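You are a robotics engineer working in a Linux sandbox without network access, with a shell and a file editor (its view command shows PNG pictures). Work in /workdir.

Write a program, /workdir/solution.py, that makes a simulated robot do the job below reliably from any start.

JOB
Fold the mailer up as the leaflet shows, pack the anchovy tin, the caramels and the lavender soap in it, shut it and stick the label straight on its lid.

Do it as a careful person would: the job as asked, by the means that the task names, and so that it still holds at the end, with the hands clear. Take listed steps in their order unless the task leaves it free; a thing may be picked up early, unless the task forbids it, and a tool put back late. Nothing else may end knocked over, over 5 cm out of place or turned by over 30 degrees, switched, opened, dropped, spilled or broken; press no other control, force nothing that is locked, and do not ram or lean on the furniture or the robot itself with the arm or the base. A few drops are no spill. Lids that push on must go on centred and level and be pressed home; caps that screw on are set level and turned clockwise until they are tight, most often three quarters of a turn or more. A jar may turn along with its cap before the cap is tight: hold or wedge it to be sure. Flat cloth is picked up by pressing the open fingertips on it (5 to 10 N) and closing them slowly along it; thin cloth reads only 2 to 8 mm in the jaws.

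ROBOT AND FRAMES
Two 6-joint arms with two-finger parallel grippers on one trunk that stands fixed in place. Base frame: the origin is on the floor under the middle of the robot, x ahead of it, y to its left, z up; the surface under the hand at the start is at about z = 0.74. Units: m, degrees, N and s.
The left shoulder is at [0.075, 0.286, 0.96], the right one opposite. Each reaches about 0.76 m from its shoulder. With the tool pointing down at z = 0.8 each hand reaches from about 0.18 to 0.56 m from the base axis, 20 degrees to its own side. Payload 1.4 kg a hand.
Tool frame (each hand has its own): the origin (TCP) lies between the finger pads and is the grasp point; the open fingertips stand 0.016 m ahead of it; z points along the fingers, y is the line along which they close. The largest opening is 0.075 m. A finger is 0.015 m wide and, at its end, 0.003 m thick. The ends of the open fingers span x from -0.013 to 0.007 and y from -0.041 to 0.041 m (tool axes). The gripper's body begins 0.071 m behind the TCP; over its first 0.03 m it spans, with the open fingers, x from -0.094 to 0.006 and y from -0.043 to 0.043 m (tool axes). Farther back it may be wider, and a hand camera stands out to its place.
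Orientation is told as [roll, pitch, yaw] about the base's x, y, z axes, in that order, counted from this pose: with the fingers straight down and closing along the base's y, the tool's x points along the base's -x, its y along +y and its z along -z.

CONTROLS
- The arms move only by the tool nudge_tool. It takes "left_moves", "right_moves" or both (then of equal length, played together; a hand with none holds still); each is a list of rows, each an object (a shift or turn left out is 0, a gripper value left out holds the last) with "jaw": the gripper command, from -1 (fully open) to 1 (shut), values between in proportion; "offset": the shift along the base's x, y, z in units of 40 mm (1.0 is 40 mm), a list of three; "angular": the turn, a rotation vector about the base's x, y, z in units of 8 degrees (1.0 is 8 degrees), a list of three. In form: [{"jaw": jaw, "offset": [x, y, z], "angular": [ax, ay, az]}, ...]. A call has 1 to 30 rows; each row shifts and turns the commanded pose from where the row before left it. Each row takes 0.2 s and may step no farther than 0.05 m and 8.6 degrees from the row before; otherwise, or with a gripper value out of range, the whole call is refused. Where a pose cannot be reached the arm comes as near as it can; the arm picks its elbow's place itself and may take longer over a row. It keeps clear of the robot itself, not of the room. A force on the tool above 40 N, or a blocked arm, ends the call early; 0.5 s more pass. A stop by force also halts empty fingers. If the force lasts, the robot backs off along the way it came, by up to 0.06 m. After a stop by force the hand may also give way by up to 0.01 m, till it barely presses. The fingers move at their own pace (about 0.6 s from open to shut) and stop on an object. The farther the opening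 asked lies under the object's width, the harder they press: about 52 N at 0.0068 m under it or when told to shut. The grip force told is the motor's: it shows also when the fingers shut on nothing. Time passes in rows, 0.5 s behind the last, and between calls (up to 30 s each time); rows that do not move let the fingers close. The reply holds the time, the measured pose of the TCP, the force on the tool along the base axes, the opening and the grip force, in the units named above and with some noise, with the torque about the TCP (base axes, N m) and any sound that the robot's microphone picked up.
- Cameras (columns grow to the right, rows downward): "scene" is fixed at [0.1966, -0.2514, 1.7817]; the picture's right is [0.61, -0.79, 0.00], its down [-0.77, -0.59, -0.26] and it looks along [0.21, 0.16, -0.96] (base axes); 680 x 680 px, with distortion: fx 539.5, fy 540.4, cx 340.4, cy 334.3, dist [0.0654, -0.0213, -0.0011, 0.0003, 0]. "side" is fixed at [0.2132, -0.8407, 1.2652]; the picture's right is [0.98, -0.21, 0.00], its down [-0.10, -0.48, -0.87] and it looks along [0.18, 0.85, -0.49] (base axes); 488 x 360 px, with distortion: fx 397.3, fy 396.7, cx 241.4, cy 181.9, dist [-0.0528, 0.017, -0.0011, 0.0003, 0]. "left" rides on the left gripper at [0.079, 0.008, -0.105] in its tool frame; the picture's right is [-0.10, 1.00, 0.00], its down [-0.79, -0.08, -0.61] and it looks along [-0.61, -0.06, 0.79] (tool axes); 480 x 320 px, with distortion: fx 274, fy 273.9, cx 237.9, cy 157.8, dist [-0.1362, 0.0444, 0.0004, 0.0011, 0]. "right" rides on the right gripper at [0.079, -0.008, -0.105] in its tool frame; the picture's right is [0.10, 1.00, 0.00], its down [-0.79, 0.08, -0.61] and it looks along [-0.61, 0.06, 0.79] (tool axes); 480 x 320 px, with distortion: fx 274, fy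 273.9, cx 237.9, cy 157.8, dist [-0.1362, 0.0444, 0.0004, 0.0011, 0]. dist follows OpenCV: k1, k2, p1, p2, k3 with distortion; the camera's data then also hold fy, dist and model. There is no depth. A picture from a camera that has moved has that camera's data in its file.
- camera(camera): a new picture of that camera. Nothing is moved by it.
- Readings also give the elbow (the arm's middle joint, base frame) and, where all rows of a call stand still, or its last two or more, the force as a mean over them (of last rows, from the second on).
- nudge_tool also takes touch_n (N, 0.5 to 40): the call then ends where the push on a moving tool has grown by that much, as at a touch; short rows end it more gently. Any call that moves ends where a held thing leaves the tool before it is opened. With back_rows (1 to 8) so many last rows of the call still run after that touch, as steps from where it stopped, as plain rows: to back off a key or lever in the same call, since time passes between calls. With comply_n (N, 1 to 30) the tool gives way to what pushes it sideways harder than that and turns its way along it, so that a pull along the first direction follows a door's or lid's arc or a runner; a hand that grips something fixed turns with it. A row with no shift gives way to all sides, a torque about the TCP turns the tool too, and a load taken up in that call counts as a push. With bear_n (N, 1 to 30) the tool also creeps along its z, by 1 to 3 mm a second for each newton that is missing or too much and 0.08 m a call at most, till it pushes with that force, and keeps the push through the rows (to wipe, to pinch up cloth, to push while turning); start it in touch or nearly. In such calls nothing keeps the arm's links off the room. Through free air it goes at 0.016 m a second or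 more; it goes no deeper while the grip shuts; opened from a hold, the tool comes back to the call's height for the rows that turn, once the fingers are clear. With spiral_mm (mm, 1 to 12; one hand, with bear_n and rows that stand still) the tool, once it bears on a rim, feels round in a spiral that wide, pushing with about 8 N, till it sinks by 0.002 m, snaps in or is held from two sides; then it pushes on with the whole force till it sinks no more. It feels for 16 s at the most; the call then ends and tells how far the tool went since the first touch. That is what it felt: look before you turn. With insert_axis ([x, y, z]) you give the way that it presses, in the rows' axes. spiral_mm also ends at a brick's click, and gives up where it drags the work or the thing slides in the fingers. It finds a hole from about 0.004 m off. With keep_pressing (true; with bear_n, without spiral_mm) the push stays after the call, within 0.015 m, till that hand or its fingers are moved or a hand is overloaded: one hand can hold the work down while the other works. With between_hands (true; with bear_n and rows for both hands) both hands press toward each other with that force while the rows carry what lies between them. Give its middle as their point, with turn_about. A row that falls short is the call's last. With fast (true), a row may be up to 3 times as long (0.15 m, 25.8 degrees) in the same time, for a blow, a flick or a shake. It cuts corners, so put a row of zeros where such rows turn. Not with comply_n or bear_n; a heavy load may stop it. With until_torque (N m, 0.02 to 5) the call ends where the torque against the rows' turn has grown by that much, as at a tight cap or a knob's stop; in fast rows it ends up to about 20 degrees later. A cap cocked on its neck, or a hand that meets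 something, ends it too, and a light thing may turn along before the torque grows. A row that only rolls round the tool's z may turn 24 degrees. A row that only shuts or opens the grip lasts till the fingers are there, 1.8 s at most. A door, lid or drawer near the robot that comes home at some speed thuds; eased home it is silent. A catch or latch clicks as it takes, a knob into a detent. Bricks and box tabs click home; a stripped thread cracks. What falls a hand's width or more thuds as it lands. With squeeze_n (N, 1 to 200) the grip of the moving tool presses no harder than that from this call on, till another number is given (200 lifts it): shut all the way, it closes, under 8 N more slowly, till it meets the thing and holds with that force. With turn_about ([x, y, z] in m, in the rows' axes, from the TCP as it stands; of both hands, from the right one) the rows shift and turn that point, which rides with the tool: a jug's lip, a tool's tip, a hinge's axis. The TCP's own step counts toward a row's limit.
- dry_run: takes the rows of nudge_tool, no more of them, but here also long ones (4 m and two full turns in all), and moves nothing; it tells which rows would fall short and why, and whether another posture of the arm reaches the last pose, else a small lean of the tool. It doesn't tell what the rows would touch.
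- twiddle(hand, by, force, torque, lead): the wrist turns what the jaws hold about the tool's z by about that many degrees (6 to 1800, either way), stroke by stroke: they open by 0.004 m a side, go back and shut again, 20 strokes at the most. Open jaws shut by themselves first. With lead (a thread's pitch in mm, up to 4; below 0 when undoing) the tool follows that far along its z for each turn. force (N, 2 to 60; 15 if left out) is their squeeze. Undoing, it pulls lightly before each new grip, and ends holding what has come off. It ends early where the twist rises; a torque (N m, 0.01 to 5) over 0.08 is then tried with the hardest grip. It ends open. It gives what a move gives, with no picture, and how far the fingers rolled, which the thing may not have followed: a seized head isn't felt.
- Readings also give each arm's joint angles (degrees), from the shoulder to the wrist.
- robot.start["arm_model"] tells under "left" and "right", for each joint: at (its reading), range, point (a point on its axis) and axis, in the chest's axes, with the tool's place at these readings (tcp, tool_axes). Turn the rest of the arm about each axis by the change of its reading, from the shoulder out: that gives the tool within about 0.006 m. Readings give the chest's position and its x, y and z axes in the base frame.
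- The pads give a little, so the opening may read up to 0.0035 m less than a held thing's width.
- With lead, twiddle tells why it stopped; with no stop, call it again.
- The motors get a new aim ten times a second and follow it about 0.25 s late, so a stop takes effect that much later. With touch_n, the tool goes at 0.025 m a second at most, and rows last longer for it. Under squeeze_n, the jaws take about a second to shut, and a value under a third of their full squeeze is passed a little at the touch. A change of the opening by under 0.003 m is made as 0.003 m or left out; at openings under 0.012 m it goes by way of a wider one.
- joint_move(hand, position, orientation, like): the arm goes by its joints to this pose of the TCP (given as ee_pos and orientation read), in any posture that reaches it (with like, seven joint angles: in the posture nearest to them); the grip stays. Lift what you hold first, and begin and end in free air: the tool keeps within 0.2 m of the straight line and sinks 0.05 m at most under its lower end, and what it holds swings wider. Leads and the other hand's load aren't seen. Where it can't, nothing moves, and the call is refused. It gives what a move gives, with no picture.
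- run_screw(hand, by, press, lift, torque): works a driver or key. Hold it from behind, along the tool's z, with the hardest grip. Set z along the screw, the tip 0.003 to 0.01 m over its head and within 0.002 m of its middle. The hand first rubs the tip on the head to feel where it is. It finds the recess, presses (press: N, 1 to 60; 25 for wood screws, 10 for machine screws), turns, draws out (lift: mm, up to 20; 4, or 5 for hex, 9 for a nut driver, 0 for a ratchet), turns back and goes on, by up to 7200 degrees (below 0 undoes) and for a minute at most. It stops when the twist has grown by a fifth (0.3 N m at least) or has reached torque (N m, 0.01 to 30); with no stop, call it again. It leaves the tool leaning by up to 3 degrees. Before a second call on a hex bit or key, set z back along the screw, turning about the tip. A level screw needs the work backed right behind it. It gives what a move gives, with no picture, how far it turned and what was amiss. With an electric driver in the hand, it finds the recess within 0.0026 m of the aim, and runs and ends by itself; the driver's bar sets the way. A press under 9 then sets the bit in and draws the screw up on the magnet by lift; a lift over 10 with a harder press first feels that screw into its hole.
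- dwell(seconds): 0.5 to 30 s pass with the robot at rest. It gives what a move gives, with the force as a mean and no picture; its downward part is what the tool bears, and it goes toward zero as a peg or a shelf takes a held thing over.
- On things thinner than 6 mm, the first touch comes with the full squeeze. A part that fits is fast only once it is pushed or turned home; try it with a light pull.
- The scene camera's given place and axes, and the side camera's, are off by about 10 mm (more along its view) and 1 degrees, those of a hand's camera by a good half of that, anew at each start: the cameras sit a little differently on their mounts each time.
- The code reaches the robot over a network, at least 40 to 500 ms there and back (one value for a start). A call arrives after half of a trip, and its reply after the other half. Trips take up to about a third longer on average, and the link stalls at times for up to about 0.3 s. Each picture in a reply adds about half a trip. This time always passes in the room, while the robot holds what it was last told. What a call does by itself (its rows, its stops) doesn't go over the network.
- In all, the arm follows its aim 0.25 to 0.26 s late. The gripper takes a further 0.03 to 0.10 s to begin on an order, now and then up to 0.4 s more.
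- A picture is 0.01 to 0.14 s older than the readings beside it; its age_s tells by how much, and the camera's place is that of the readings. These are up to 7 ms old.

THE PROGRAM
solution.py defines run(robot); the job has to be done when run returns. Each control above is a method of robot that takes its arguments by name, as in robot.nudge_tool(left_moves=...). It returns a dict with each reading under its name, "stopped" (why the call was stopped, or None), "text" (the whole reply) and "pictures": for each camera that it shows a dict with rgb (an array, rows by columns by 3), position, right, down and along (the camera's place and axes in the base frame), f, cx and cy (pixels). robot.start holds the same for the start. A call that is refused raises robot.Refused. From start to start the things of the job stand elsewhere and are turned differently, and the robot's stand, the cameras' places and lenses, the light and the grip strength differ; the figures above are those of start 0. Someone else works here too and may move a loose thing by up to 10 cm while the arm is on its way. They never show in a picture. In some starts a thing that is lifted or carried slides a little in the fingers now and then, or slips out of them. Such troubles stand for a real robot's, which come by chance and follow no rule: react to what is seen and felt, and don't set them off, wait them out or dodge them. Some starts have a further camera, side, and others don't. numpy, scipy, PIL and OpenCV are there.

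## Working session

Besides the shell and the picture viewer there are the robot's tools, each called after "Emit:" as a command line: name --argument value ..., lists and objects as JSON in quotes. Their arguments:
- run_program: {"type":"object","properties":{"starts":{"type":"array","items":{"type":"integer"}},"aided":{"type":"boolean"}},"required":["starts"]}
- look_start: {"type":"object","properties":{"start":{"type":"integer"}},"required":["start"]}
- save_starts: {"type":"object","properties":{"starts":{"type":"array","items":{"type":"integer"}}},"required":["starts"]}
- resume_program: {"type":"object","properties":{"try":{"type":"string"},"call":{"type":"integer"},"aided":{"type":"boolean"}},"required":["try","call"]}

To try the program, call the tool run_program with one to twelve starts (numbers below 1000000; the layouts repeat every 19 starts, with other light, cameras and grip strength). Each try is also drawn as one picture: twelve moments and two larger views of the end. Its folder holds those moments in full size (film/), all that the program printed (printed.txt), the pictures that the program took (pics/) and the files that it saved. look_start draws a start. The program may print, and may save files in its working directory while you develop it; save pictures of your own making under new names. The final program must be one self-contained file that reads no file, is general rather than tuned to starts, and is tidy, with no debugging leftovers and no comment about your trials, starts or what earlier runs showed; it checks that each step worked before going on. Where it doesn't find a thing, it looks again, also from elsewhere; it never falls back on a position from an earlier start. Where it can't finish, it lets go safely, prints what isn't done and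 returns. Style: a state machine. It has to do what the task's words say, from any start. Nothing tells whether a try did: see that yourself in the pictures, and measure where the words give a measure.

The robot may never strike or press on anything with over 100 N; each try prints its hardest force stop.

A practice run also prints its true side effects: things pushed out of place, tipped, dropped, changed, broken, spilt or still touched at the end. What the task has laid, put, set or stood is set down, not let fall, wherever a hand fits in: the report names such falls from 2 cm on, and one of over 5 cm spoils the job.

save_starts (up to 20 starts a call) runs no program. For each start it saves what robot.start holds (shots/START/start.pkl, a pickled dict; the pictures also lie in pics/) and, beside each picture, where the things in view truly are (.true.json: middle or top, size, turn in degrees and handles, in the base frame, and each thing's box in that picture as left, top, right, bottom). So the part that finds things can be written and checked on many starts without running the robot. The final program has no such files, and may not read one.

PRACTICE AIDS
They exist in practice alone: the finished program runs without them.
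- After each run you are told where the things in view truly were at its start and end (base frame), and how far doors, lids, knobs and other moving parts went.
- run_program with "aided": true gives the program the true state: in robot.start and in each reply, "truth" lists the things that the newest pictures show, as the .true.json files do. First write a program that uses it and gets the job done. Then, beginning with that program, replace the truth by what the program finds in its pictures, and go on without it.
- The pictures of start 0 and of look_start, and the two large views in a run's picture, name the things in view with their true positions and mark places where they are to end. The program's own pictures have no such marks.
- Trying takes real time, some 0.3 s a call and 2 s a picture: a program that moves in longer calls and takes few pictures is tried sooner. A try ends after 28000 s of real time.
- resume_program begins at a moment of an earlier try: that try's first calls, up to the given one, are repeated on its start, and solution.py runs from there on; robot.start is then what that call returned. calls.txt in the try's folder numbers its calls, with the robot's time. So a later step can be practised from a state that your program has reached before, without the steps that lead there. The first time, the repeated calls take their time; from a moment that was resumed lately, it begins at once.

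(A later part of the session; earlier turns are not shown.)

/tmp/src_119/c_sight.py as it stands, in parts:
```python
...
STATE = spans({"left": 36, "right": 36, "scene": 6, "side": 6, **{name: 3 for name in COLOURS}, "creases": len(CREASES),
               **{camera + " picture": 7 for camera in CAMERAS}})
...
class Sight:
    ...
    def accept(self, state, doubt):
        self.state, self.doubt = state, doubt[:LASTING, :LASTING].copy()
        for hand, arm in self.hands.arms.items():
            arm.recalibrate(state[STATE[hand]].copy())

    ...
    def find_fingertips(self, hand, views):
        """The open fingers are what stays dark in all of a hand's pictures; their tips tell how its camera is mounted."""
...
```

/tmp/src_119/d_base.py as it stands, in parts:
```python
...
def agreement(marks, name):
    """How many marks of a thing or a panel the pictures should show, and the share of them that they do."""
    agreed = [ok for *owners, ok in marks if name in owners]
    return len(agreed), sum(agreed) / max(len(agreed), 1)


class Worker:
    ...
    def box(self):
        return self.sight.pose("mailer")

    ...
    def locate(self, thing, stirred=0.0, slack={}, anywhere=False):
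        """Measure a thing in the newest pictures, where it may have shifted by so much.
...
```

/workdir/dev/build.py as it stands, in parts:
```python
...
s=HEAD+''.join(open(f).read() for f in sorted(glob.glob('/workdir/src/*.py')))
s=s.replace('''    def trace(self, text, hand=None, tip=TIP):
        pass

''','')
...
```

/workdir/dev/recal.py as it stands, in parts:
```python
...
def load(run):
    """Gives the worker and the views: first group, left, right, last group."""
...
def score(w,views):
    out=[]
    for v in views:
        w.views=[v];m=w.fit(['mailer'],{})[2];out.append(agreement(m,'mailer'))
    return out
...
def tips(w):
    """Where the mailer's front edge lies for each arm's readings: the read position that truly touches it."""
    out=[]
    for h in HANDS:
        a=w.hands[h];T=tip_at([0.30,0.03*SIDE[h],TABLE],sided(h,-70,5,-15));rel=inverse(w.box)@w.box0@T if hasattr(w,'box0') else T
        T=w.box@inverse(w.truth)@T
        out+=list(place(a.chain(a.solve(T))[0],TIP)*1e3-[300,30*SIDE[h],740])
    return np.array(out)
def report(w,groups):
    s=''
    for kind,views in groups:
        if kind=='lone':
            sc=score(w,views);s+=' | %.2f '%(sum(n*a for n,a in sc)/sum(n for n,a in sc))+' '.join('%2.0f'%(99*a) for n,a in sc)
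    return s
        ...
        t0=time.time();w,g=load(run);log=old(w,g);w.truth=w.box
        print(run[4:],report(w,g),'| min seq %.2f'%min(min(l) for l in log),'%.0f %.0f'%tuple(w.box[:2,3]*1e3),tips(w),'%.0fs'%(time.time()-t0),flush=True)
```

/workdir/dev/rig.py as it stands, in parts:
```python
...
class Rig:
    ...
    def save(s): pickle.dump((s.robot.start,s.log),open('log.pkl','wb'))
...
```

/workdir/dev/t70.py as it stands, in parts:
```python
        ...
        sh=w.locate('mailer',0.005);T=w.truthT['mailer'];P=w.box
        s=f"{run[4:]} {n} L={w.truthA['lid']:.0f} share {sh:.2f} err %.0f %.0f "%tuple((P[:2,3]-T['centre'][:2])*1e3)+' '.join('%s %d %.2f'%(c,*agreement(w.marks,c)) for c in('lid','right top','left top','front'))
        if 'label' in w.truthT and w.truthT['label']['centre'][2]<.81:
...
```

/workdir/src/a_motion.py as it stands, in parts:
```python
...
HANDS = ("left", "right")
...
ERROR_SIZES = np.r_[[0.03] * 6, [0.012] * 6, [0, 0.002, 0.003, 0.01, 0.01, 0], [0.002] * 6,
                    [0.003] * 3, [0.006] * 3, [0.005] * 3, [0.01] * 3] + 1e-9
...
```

```bash
cd /workdir/runs; python - <<'E'
import re,glob
def calls(r):
    return [(int(l.split()[0]),float(l.split()[1]),l.split()[3]) for l in open(f'{r}/calls.txt') if l[0].isdigit()]
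for r,t0,t1 in (('119_start352',205,330),('119_start345',377,480),('119_start345',1965,2030),('119_start345',2168,2235)):
    c=calls(r);cams=[x for x in c if x[2]=='camera'];pics=sorted([f.split('/')[-1] for f in glob.glob(f'{r}/pics/*.png') if '/000_' not in f],key=lambda f:int(f.split('_')[0]))
    print(r,len(cams),len(pics));m=dict(zip([x[0] for x in cams],pics))
    print(' '.join(f"{n}:{t:.0f}{m.get(n,k[0]).replace('.png','') if k!='camera' else '['+m[n][:-4]+']'}" for n,t,k in c if t0<=t<=t1))
E
```

```text
119_start352 226 226
144:205j 145:210n 146:210[163_scene] 147:210[164_left] 148:210[165_right] 149:211j 150:214n 151:215[168_scene] 152:215[169_left] 153:215[170_right] 154:216n 155:217n 156:218n 157:220n 158:221n 159:223n 160:224n 161:225n 162:226n 163:228n 164:229n 165:230n 166:232n 167:234n 168:236n 169:238n 170:240n 171:244d 172:246n 173:247n 174:249n 175:250n 176:250[195_scene] 177:250[196_side] 178:250[197_right] 179:252n 180:254n 181:255n 182:257n 183:258n 184:259n 185:261n 186:262n 187:264n 188:265n 189:266n 190:267n 191:268n 192:269n 193:271n 194:272j 195:278n 196:279n 197:280j 198:282n 199:282[220_scene] 200:282[221_side] 201:282[222_left] 202:282[223_right] 203:313j 204:316n 205:316[227_scene] 206:317[228_left] 207:317[229_right] 208:320n 209:324n 210:325n 211:326n 212:327n 213:329n 214:329[236_scene] 215:329[237_side] 216:329[238_right]
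119_start345 576 576
266:378j 267:383n 268:383[288_scene] 269:383[289_left] 270:383[290_right] 271:384j 272:388n 273:388[293_scene] 274:388[294_left] 275:388[295_right] 276:390n 277:391n 278:392n 279:394n 280:395n 281:397n 282:399n 283:400n 284:401n 285:403n 286:404n 287:406n 288:407n 289:408n 290:409n 291:411n 292:412n 293:414n 294:416n 295:419n 296:421n 297:423n 298:427d 299:429n 300:431n 301:433n 302:434n 303:434[325_scene] 304:434[326_side] 305:434[327_right] 306:437n 307:439n 308:440n 309:442n 310:443n 311:444n 312:446n 313:448n 314:449n 315:450n 316:452n 317:453n 318:454n 319:456n 320:458n 321:458j 322:465n 323:466n 324:467j 325:469n 326:469[349_scene] 327:470[350_side] 328:470[351_left] 329:470[352_right]
119_start345 576 576
1315:1970n 1316:1970[1347_scene] 1317:1970[1348_side] 1318:1970[1349_left] 1319:1971[1350_right] 1320:1973j 1321:1978n 1322:1979[1353_scene] 1323:1979[1354_left] 1324:1979[1355_right] 1325:1980n 1326:1981n 1327:1982n 1328:1984n 1329:1985n 1330:1987n 1331:1989n 1332:1990n 1333:1992n 1334:1993n 1335:1995n 1336:1996n 1337:1996[1368_scene] 1338:1996[1369_side] 1339:1996[1370_left] 1340:1996[1371_right] 1341:2000n 1342:2000[1373_scene] 1343:2000[1374_side] 1344:2000[1375_left] 1345:2000[1376_right] 1346:2005n 1347:2007n 1348:2007[1379_scene] 1349:2007[1380_side] 1350:2008[1381_left] 1351:2008[1382_right] 1352:2012n 1353:2013n 1354:2015n 1355:2017n 1356:2018j 1357:2022n 1358:2022j 1359:2024n 1360:2024[1391_scene] 1361:2024[1392_side] 1362:2024[1393_left] 1363:2025[1394_right]
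119_start345 576 576
1480:2168[1511_scene] 1481:2168[1512_side] 1482:2168[1513_left] 1483:2169[1514_right] 1484:2174j 1485:2178n 1486:2179[1517_scene] 1487:2179[1518_left] 1488:2179[1519_right] 1489:2181n 1490:2182j 1491:2187n 1492:2187[1523_scene] 1493:2187[1524_left] 1494:2187[1525_right] 1495:2189n 1496:2190n 1497:2191n 1498:2192n 1499:2193n 1500:2195n 1501:2196n 1502:2198n 1503:2200n 1504:2201n 1505:2201[1536_scene] 1506:2202[1537_side] 1507:2202[1538_left] 1508:2202[1539_right] 1509:2207n 1510:2207[1541_scene] 1511:2207[1542_side] 1512:2207[1543_left] 1513:2207[1544_right] 1514:2211n 1515:2213n 1516:2213[1547_scene] 1517:2214[1548_side] 1518:2214[1549_left] 1519:2214[1550_right] 1520:2218n 1521:2219n 1522:2221n 1523:2223n 1524:2225n 1525:2226j 1526:2230n 1527:2231j 1528:2235n
```

```bash
cd /workdir/dev; cat > recal2.py <<'E'
from recal import *
def forget(s,hand):
    span=STATE[hand];st=s.state.copy();d=s.doubt.copy();st[span]=0;d[span]=0;d[:,span]=0;d[span,span]=np.diag(ERROR_SIZES**2);s.accept(st,d)
def new(w,groups,enough=0.9):
    log=[]
    for kind,views in groups:
        if kind=='all':
            w.views=views if log or MODE=='A' else [v for v in views if v.camera not in HANDS]
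            r=w.locate('mailer',0.004,anywhere=True);cs=' '.join('%s %d %.2f'%(c,*agreement(w.marks,c)) for c in w.sight.cameras)
            print('   all %.2f'%r,cs,'%.0f %.0f'%tuple(w.box[:2,3]*1e3))
        else:
            if MODE=='A': forget(w.sight,views[0].camera)
            kept=w.sight.state.copy(),w.sight.doubt.copy();outs=[]
            for first in range(0,len(views),2):
                w.sight.accept(kept[0].copy(),kept[1]);w.sight.find_fingertips(views[0].camera,views)
                for v in views[first:]+views[:first]: w.views=[v];w.locate('mailer',0.0001)
                sc=score(w,views);s=sum(n*a for n,a in sc)/sum(n for n,a in sc)
                outs.append((s,w.sight.state.copy(),w.sight.doubt.copy()))
                if s>enough: break
            log.append(' '.join('%.2f'%o[0] for o in outs));w.sight.accept(*max(outs,key=lambda o:o[0])[1:])
    return log
MODE=sys.argv[1]
for run in sys.argv[2:]:
    t0=time.time();w,g=load(run);log=new(w,g);w.truth=w.box
    print(MODE,run[:3],run[9:],log,report(w,g),'%.0f %.0f'%tuple(w.box[:2,3]*1e3),tips(w),'%.0fs'%(time.time()-t0),flush=True)
E
(python recal2.py A 119_start353 116_start327 > /tmp/r1.txt 2>&1 &) ; python recal2.py B 119_start353 116_start327 > /tmp/r2.txt 2>&1; sleep 6; cat /tmp/r1.txt /tmp/r2.txt
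cd ../runs; python - <<'E'
from PIL import Image, ImageDraw
def sheet(L,out):
    im=Image.new('RGB',(1440,960))
    for k,(r,n) in enumerate(L):
        p=Image.open(f'{r}/pics/{n}.png').convert('RGB')
        if 'scene' in n: p=p.crop((100,150,580,470))
        p=p.resize((480,320));ImageDraw.Draw(p).text((4,4),r+' '+n,fill='red');im.paste(p,(k%3*480,k//3*320))
    im.save(out)
sheet([('119_start345',n) for n in ('1354_left','1355_right','1369_side','1370_left','1371_right','1374_side','1375_left','1376_right','1373_scene')],'/tmp/a.png')
sheet([('119_start352',n) for n in ('169_left','170_right','168_scene','196_side','197_right','195_scene','221_side','220_scene','223_right')],'/tmp/b.png')
E
```

```text
   all 0.71 scene 175 1.00 side 137 0.97 left 77 0.04 right 24 1.00 374 115
   all 0.97 scene 175 1.00 side 136 0.95 left 78 0.95 right 19 1.00 377 107
A 119 353 ['0.93', '0.86 0.86 0.86 0.86']  | 0.93 91 97 95 94 95 86 84 97 | 0.86 82 87 84 87 88 87 90 72 377 107 [ -3.9   0.4  -1.6  -6.3 -10.9  -2.5] 51s
   all 0.76 scene 154 0.97 side 18 0.94 left 63 0.98 right 38 0.21 273 38
   all 0.95 scene 154 0.97 side 36 0.86 left 75 0.93 right 47 0.98 255 39
A 116 327 ['0.93', '0.84 0.85 0.85 0.84']  | 0.94 92 96 99 93  0 88 90 92 | 0.85 85 91 86 87 64 84 82 75 255 39 [ 7.2  5.7 -1.4  9.4 18.5  4.1] 37s
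   all 0.89 scene 175 1.00 side 137 0.97 left 0 0.00 right 0 0.00 375 116
   all 0.97 scene 175 1.00 side 136 0.95 left 78 0.95 right 19 1.00 377 107
B 119 353 ['0.93', '0.86 0.86 0.86 0.86']  | 0.93 91 97 95 94 95 87 84 97 | 0.86 82 87 83 87 89 87 90 72 377 107 [ -4.1   0.4  -1.6  -6.5 -11.   -2.5] 49s
   all 0.87 scene 154 0.97 side 18 0.94 left 0 0.00 right 0 0.00 278 38
   all 0.95 scene 154 0.97 side 36 0.86 left 75 0.93 right 47 0.98 254 38
B 116 327 ['0.94', '0.85 0.84 0.84 0.84']  | 0.94 92 96 99 94  0 88 90 92 | 0.85 86 91 86 86 57 84 82 73 254 38 [ 8.   6.4 -1.4 10.1 19.3  4.5] 37s
```

View /tmp/a.png

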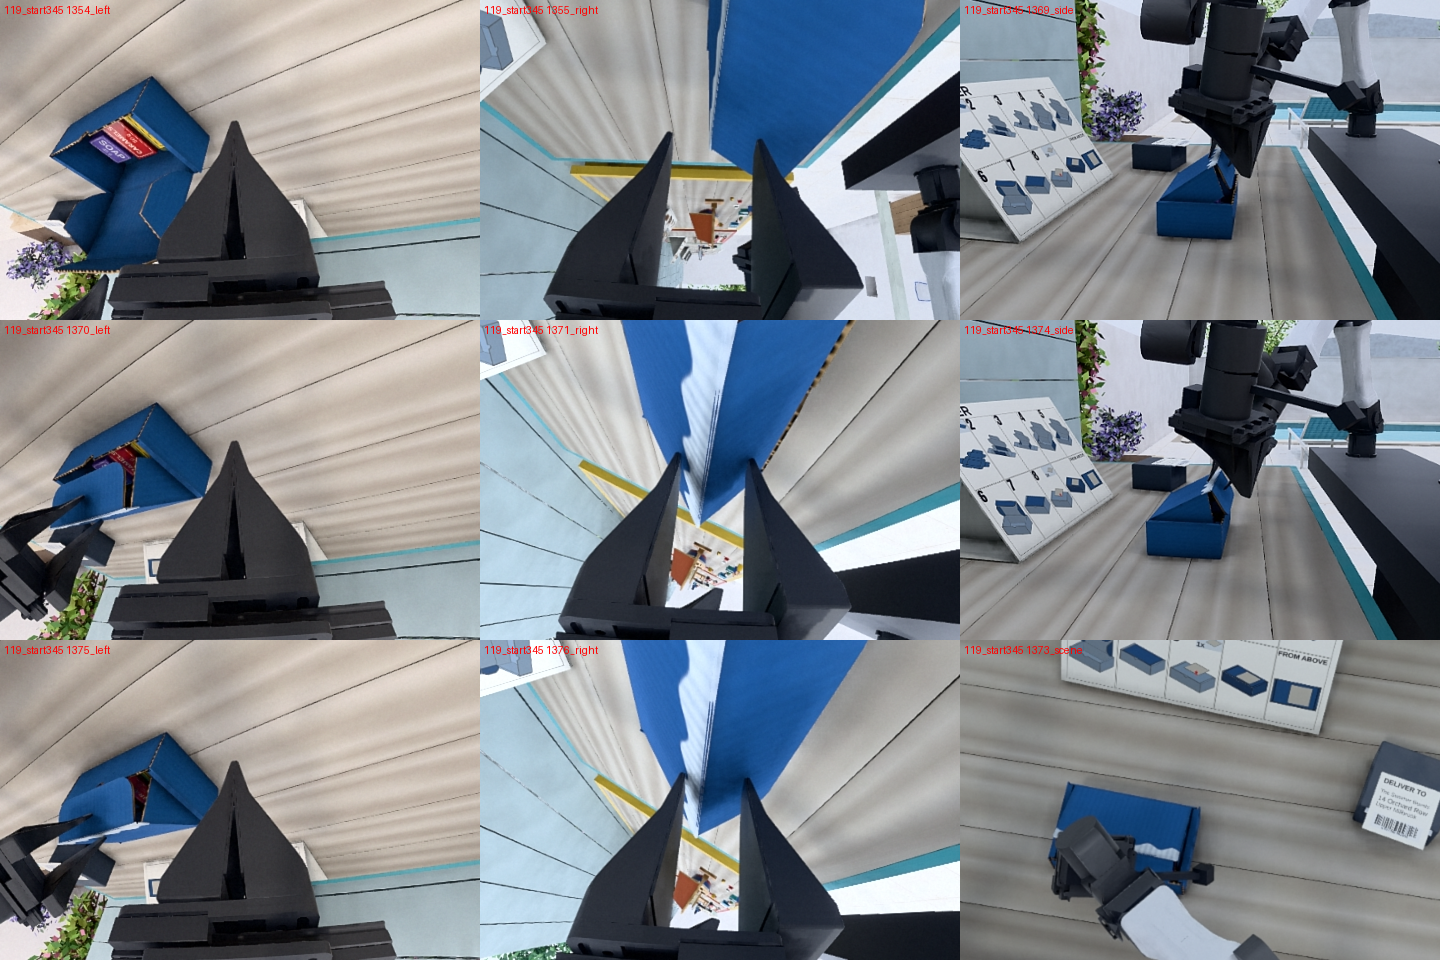

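View /tmp/b.png

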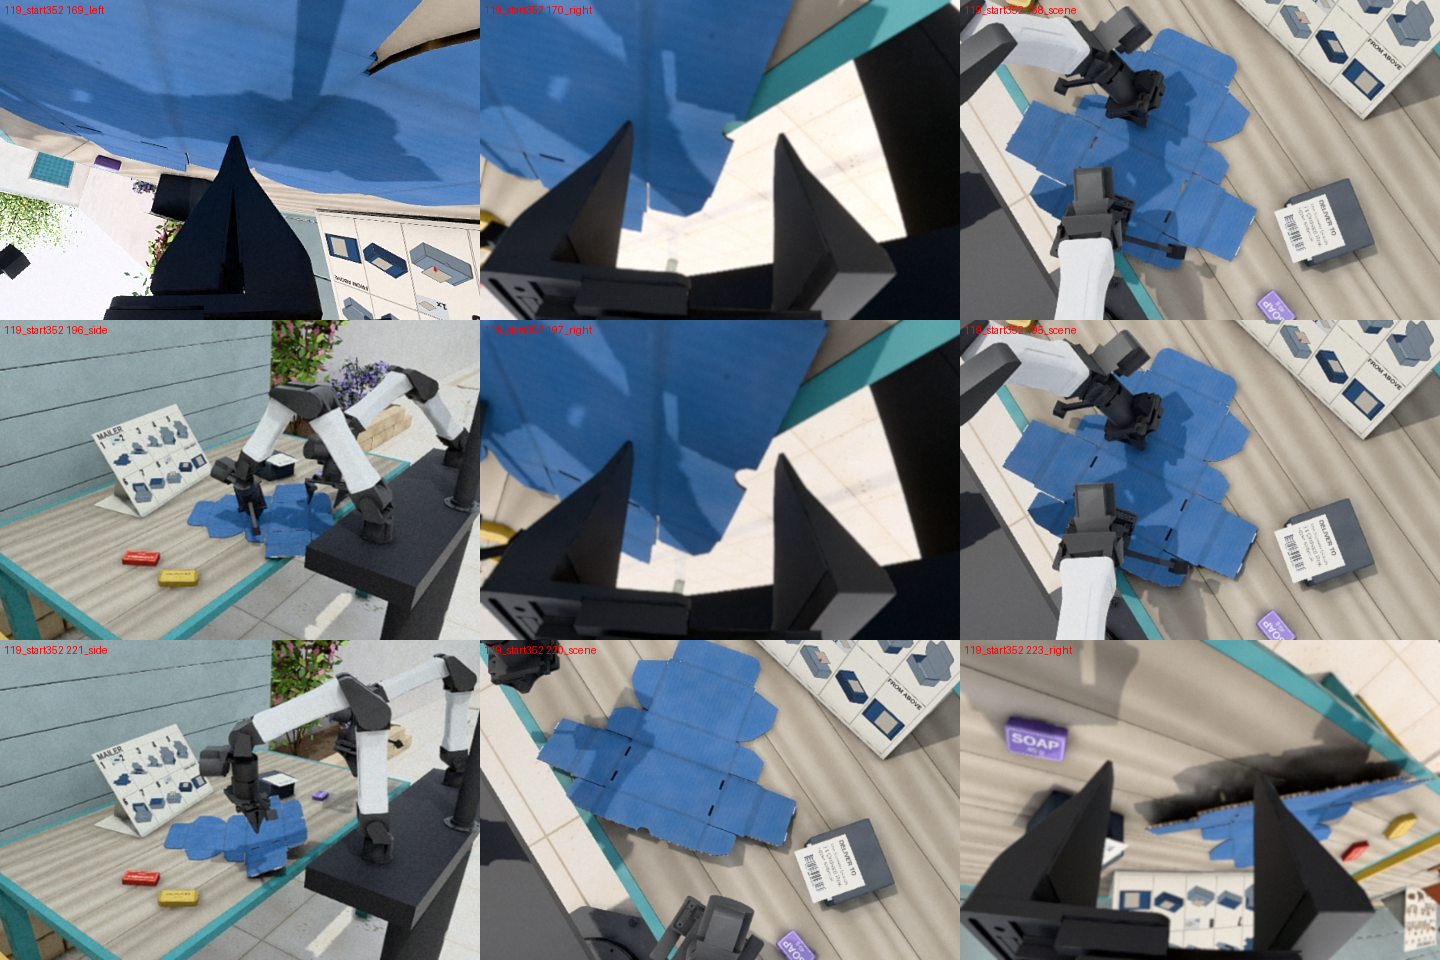

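```bash
cd /workdir/src; wc -l *; cat d_base.py
```

```text
   481 a_motion.py
    72 b_mailer.py
   124 c_room.py
   414 c_sight.py
   322 d_base.py
   464 e_fold.py
   192 f_pack.py
   236 g_lid.py
   310 h_plan.py
   164 z_job.py
  2779 total


# ---------------------------------------------------------------- looking and getting about

AHEAD, LEFT = np.array([1.0, 0.0, 0.0]), np.array([0.0, 1.0, 0.0])
SPINE = np.array([0.007, 0.0, 0.016])  # the end of the fingers' straight edge
SHUT_LID = {"lid": 91.2, "tuck": 88.0, "left wing": 92.0, "right wing": 92.0}
CREASING = {("back",): (0, 72), ("front",): (0, 72)}  # how far the walls may be folded after their first creasing
AREAS = {"mailer": (0.18, 0.62, -0.3, 0.38), "feeder": (0.25, 0.8, -0.65, 0.2), "leaflet": (0.5, 0.95, -0.4, 0.5),
         **{name: (0.15, 0.8, -0.62, 0.68) for name in GOODS}}
YAWS = {"mailer": np.arange(0, 360, 6), "feeder": np.arange(-70, 71, 10), "leaflet": np.arange(-32, 33, 4),
        **{name: np.arange(0, 180, 15) for name in GOODS}}


class Moved(Trouble):
    """A thing is no longer where the hand set out for."""


def jaws_at(opening):
    return 1 - 2 * opening / 0.075


def sided(hand, yaw, ahead, leftward):
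    """Tool axes as given for work on the left side, mirrored for the right."""
    return aim(SIDE[hand] * yaw, ahead, SIDE[hand] * leftward)


def agreement(marks, name):
    """How many marks of a thing or a panel the pictures should show, and the share of them that they do."""
    agreed = [ok for *owners, ok in marks if name in owners]
    return len(agreed), sum(agreed) / max(len(agreed), 1)


class Worker:
    """Looks at the things and moves the hands among them. Poses called local are in the mailer's frame."""

    def __init__(self, hands):
        self.hands, self.sight = hands, Sight(hands)
        self.angles, self.square = dict.fromkeys(CREASES, 0.0), set()
        self.loads, self.edges, self.views, self.marks = {}, [], [], []

    @property
    def box(self):
        return self.sight.pose("mailer")

    def expect(self, condition, otherwise):
        if not condition:
            raise Trouble(otherwise)

    def trace(self, text, hand=None, tip=TIP):
        pass

    # ------------------------------------------------------------ looking

    def take_views(self, cameras=None):
        """New pictures; a hand that presses on something is bent, and takes none."""
        self.views = [self.sight.view(c) for c in cameras or self.sight.cameras if c not in HANDS or length(self.hands[c].push) < 5]

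    def tell_creases(self):
        self.sight.state[STATE["creases"]] = np.radians([self.angles[c] for c in CREASES])

    def fit(self, things, slack):
        """Fit to the newest pictures; slack holds the creases that are in more doubt than usual."""
        self.tell_creases()
        return self.sight.fit(self.views, things, [0.5 if c in self.square else slack.get(c, 2.0 if self.angles[c] else 0.7) for c in CREASES])

    def search(self, thing, near=False):
        """Search the newest pictures for a thing: near its last place, or all over."""
        area, yaws, height = AREAS.get(thing), YAWS.get(thing), TABLE
        if near:
            x, y, height = self.sight.pose(thing)[:3, 3]
            area = (x - 0.14, x + 0.14, y - 0.14, y + 0.14)
            yaws = heading(self.sight.pose(thing)) + np.arange(-60, 61, 6) if thing in ("mailer", "label") else yaws
        self.tell_creases()
        pose, match = self.sight.find(self.views, thing, area, yaws, height, self.edges)
        self.trace(f"search {thing} {match:.2f}")
        return pose if match > (0.2 if thing == "leaflet" else 0.5 if thing in GOODS else 0.45) else None

    def locate(self, thing, stirred=0.0, slack={}, anywhere=False):
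        """Measure a thing in the newest pictures, where it may have shifted by so much.

        Gives the share of its edges that agree, or 0 if it wasn't seen. A good whose edges glint is taken as it was found.
        """
        sight, tries = self.sight, []
        for searching in (False, True):
            kept, known = (sight.state.copy(), sight.doubt.copy(), dict(sight.heights)), thing in sight.heights
            pose = self.search(thing, known and not anywhere) if searching else sight.pose(thing) if known else None
            if pose is not None:
                shift = 0.012 if searching else stirred
                sight.suppose(thing, pose, shift, shift * (300 if thing == "mailer" else 700))
                state, doubt, marks = self.fit([thing], slack)
                count, share = agreement(marks, thing)
                self.trace(f"locate {thing} {count} {share:.2f}")
                if count >= 8:
                    tries.append((share - 0.1 * searching, pose, state, doubt, marks))
                if searching and thing in GOODS:
                    tries.append((0.46, pose, sight.state.copy(), sight.doubt.copy(), []))
            sight.state, sight.doubt, sight.heights = kept
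            if tries and tries[-1][0] > 0.72:
                break
        share, pose, state, doubt, self.marks = max(tries, key=lambda t: t[0], default=(0,) * 5)
        if share < 0.45:
            return 0.0
        sight.heights[thing] = pose[2, 3]
        sight.accept(state, doubt)
        if thing == "mailer":
            for crease, angle in zip(CREASES, np.degrees(state[STATE["creases"]])):
                if crease not in self.square and (self.angles[crease] or crease in slack):
                    self.angles[crease] = angle
        return share

    def look(self, stirred=0.003, slack={}, cameras=None):
        """Look at the mailer. Tells whether it was seen."""
        self.take_views(cameras)
        return self.locate("mailer", stirred, slack)

    def measure(self, creases, low, high):
        """Find in the newest pictures how far some creases, which bend alike, are folded."""
        self.tell_creases()
        step, expected = 4.0 / len(creases), self.angles[creases[0]]
        angles = np.arange(low, high + 1.0, step) + 1e-3
        moving = "floor" if creases[0] == self.sight.root else creases[0]
        best = angles[(self.sight.scan(self.views, creases, angles, step, moving) - 0.04 * abs(angles - expected)).argmax()]
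        new, old = self.sight.scan(self.views, creases, [best, expected], step, "floor")
        self.trace(f"scan {creases[0]} {expected:.0f} {best:.0f} {new - old:.0f}")
        if new - old > 0.05 * abs(best - expected):
            self.angles.update(dict.fromkeys(creases, best))

    def check(self, ranges, stirred=0.003):
        """Look at the mailer after work on some creases; ranges tells for each group how far it may be folded now."""
        self.take_views()
        return self.assess(ranges, stirred)

    def assess(self, ranges, stirred):
        """Measure the creases that were worked on, and any other whose panel isn't where it should be."""
        ranges = {group: span for group, span in ranges.items() if group[0] not in self.square}
        worked, before = [crease for group in ranges for crease in group], dict(self.angles)
        seen = self.locate("mailer", stirred, dict.fromkeys(worked, 6.0))
        for group, span in ranges.items():
            self.measure(group, *span)
        seen = self.locate("mailer", 0.001 if seen else stirred, dict.fromkeys(worked, 2.5))
        if not seen:
            self.angles.update(before)
        counts = {c: agreement(self.marks, c) for c in CREASES if seen and c not in worked and c not in self.square
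                  and not ("ear" in c and self.angles[c.split()[0] + " outer"] > 35)}
        strays = [crease for crease, (count, share) in counts.items() if count >= 10 and share < 0.45]
        for crease in strays:
            self.measure((crease,), -20 * ("ear" in crease), 116)
        return self.locate("mailer", 0.001, dict.fromkeys(strays, 2.5)) if strays else seen

    def reassess(self, ranges):
        """Look at the mailer afresh: till its sides are up, it may lie on its floor or on its back; a lid may spring open."""
        sight, cases, outcomes = self.sight, [("floor", dict(self.angles), self.square)], []
        if "lid" in self.square:
            cases.append(("floor", {**self.angles, "lid": 54.0, "tuck": 58.0}, self.square - set(SHUT_LID)))
        elif 3 < max(self.angles["back"], 90 * (("back",) in ranges)):
            cases.append(("back", dict(self.angles), self.square))
        if ranges == CREASING:
            cases += [(root, {**self.angles, "back": back, "front": front}, self.square)
                      for back, front in ((33.0, 0.0), (10.0, 38.0), (10.0, 0.0)) for root in ("back", "floor")]
        self.take_views()
        for sight.root, self.angles, self.square in cases:
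            kept = sight.state.copy(), sight.doubt.copy()
            share = self.assess(ranges, 0.008) + 0.03 * (not outcomes)
            self.trace(f"case {sight.root} {self.angles['lid']:.0f} {share:.2f}")
            outcomes.append((share, sight.root, sight.state, sight.doubt, self.angles, self.square))
            sight.state, sight.doubt = kept
            if share > 0.85:
                break
        share, sight.root, state, doubt, self.angles, self.square = max(outcomes, key=lambda outcome: outcome[0])
        sight.accept(state, doubt)
        return share > 0.4

    # ------------------------------------------------------------ getting about

    def solid(self, thing):
        """A slab that covers a thing other than the mailer."""
        pose = self.sight.pose(thing)
        if thing == "feeder":
            return Slab(pose, np.vstack([FEEDER, LABEL]), FEEDER_TOP + 0.002)
        if thing == "leaflet":
            return Slab(pose @ LEAFLET @ frame(-0.05 * UP), rectangle(0.3, 0.425) + [0.148, 0], 0.05)
        return Slab(pose, rectangle(*GOODS[thing]["size"][:2]), GOODS[thing]["size"][2])

    def solids(self, *but):
        return [self.solid(thing) for thing in self.sight.heights if thing not in ("mailer", "label") + but]

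    def panels(self):
        """The local pose of each panel."""
        poses = folded(self.angles)
        return {name: inverse(poses[self.sight.root]) @ poses[name] for name in PANELS}

    def outline(self):
        """Local points along the edges of the panels."""
        panels = self.panels()
        return np.vstack([place(panels[p.name], np.vstack([p.corners, p.marks[1::3, :3]])) for p in PARTS if p.thing == "mailer"])

    def router(self, hand, jaw=None, but=()):
        opening = self.hands[hand].opening if jaw is None else 0.075 * (1 - jaw) / 2
        raised = [Slab(self.box @ T, PANELS[name][3], CARD) for name, T in self.panels().items() if abs(T[2, 2] - 1) + abs(T[2, 3]) > 0.003]
        return Router(self.hands, hand, raised + self.solids(*but), opening, self.loads.get(hand))

    def rise(self, hand, height):
        """Lift a hand to a height: straight up, or where its arm is stretched, toward the shoulder."""
        arm = self.hands[hand]
        lift, inward = TABLE + height - place(arm.goal, TIP)[2], unit((arm.points[0] - arm.goal[:3, 3]) * [1, 1, 0])
        if lift > 0.002:
            ends = [shifted(arm.goal, lift * (UP + share * inward)) for share in (0, 0.3, 0.7)]
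            self.hands.go(hand, max(ends, key=lambda T: min(arm.slack(arm.posture(T)), 0.0)))

    def travel(self, hand, pose, height, jaw=None):
        """To a pose, by way of a height over the table."""
        self.rise(hand, min(height, 0.1))
        self.hands.anchor(hand)
        router, fall = self.router(hand, jaw), max(0.0, TABLE + height - place(pose, TIP)[2])
        ways = [way * fall * share for share in (1, 0.5) for way in (UP, UP / 2 + pose[:3, 2] / min(2 * pose[2, 2], -1), pose[:3, 2] / min(pose[2, 2], -0.5))]
        above = max((shifted(pose, way) for way in ways), key=lambda T: min(0.012, router.room(line(pose, T, 0.02)).min()))
        self.trace(f"room {hand[0]} {router.room(line(pose, above, 0.02) + [pose]).min() * 1e3:.0f}")
        self.hands.go(hand, *router.route(above), pose, jaw=jaw, rest=1, free=True)

    def reach(self, hand, local, height, jaw=None):
        self.travel(hand, self.box @ local, height, jaw)

    def approach(self, hand, local, height, jaw=None):
        """Travel to a local pose, and make sure there that the mailer has stayed."""
        aimed = self.box @ local
        self.reach(hand, local, height, jaw)
        seen = self.look(cameras=["scene", *HANDS]) or self.look(0.01)
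        if not seen or length((self.box @ local - aimed)[:3, 3]) > 0.012:
            raise Moved("the mailer has moved")
        if length(gap(self.box @ local, self.hands[hand].goal)[:3]) > 0.0015:
            self.go(hand, local, step=0.004, rest=1, free=True)

    def park(self, hand):
        """Wait beside the mailer, with the camera on it."""
        x, y = self.box[:2, 3]
        pose = tip_at([max(x - 0.07, 0.29), y + SIDE[hand] * 0.25, TABLE + 0.16], sided(hand, -25, 8, -14))
        if length(gap(pose, self.hands[hand].goal)) > 0.04:
            self.travel(hand, pose, 0.12)

    def go(self, hand, *poses, push=None, **options):
        """Straight lines through local poses, with a local push."""
        self.hands.go(hand, *[self.box @ T for T in poses], push=None if push is None else self.box[:3, :3] @ push, **options)

    def follow(self, paths, jaws=None, pushes={}, **options):
        """Paths of local poses, with local pushes."""
        self.hands.follow({h: [self.box @ T for T in path] for h, path in paths.items()}, jaws,
                          pushes={h: np.asarray(p) @ self.box[:3, :3].T for h, p in pushes.items()}, **options)

    def press(self, hand, push, rows=3):
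        self.hands.press(hand, self.box[:3, :3] @ push, rows)

    def take_along(self, hands, shifts):
        """Move a thing on which these hands press over the table, by a stack of ever greater shifts."""
        arms = {h: self.hands[h] for h in hands}
        paths = {h: shifts @ tip_at(place(arm.pose, arm.contact), arm.goal[:3, :3], arm.contact) for h, arm in arms.items()}
        drags = {h: 2 * unit(np.gradient(place(paths[h], arm.contact), axis=0) + 1e-9) for h, arm in arms.items()}
        self.hands.follow(paths, pushes={h: drags[h] - 4 * UP for h in arms}, rest=2)
        summed = np.zeros((len(arms), 3))
        for _ in range(4):
            lags = np.array([place(arm.goal, arm.contact) - place(arm.pose, arm.contact) for arm in arms.values()]) * [1, 1, 0]
            self.trace(f"lags {lags[:, :2].ravel() * 1e3}")
            if length(lags).max() < 0.003:
                break
            for arm, lag, more in zip(arms.values(), lags, 150 * summed):
                arm.push = 2 * lag / max(length(lag), 0.004) + more - (4 + 0.6 * length(more)) * UP
            summed += np.clip(lags, -0.008, 0.008)
            self.hands.send({h: [arm.correct()] * 3 for h, arm in arms.items()})

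    def lift_off(self, hands):
        arms = {h: self.hands[h] for h in hands}
        self.hands.follow({h: [arm.goal] * 2 for h, arm in arms.items()}, pushes=dict.fromkeys(arms, -3 * UP))
        self.hands.follow({h: line(arm.goal, shifted(arm.goal, 0.025 * UP), 0.008) for h, arm in arms.items()})
        for arm in arms.values():
            arm.contact = TIP

    # ------------------------------------------------------------ the survey

    def stand_aside(self, hand, x=0.28, y=0.5):
        pose = tip_at([x, SIDE[hand] * y, TABLE + 0.23], sided(hand, 0, 0, 0))
        self.hands.anchor(hand)
        jaw = None if hand in self.loads else OPEN
        self.hands.go(hand, *self.router(hand, jaw).route(pose), jaw=jaw, rest=1, free=True)

    def calibrate(self, hand):
        """Look at the blank from many sides, which tells the errors of the arm and of its camera."""
        views, mount = [], self.sight.view(hand).mount
        for swing in ((0, 0, 0), (-40, 22, 5), (-95, 8, -12), (-55, -6, -38), (0, 25, -20), (35, 8, -48), (85, 0, -35), (50, -10, -15)):
            R, router = sided(hand, *swing), self.router(hand, OPEN)
            ray = R @ unit([-0.42, 0, 1])
            target = place(self.box, [0.05, 0, 0])
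            poses = [tip_at(target + shift - far * ray, R, mount[:3, 3]) for far in (0.3, 0.35)
                     for shift in np.array([(x, SIDE[hand] * y, 0) for y in (0, 0.06, 0.12) for x in (0, -0.05, 0.05, -0.1)])]
            poses = [T for T, room in zip(poses, router.room(poses)) if room > 0.025 and place(T, TIP)[2] > TABLE + 0.115]
            if poses:
                self.hands.go(hand, *router.route(poses[0]), rest=1, free=True)
                self.look(cameras=[hand], stirred=0.0001)
                views += self.views
        self.expect(len(views) > 3, f"the {hand} hand can't look at the blank")
        self.sight.find_fingertips(hand, views)

    def seek(self, things):
        """Find things, from one place after another till all are found."""
        for x, y in ((0.28, 0.5), (0.26, 0.34), (0.24, 0.57), (0.37, 0.24)):
            for hand in sorted(HANDS, key=lambda h: -SIDE[h] * self.hands[h].tip[1]):
                self.stand_aside(hand, x, y)
            self.take_views()
            self.edges = max(self.edges, self.sight.table_edges(self.views[0]), key=len)
            if "leaflet" in things and self.search("leaflet") is not None:
                self.sight.suppose("leaflet", self.search("leaflet"))
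            things = [t for t in things if not (t in self.sight.heights if t == "leaflet" else self.locate(t, 0.004, anywhere=True))]
            if not things:
                return
        self.expect(things == ["leaflet"], f"not found: {', '.join(things)}")

    def survey(self):
        self.hands.limber()
        self.seek(["mailer"])
        for hand in HANDS:
            self.calibrate(hand)
            self.stand_aside(hand)
        self.seek(["mailer", "feeder", "leaflet", *GOODS])
```

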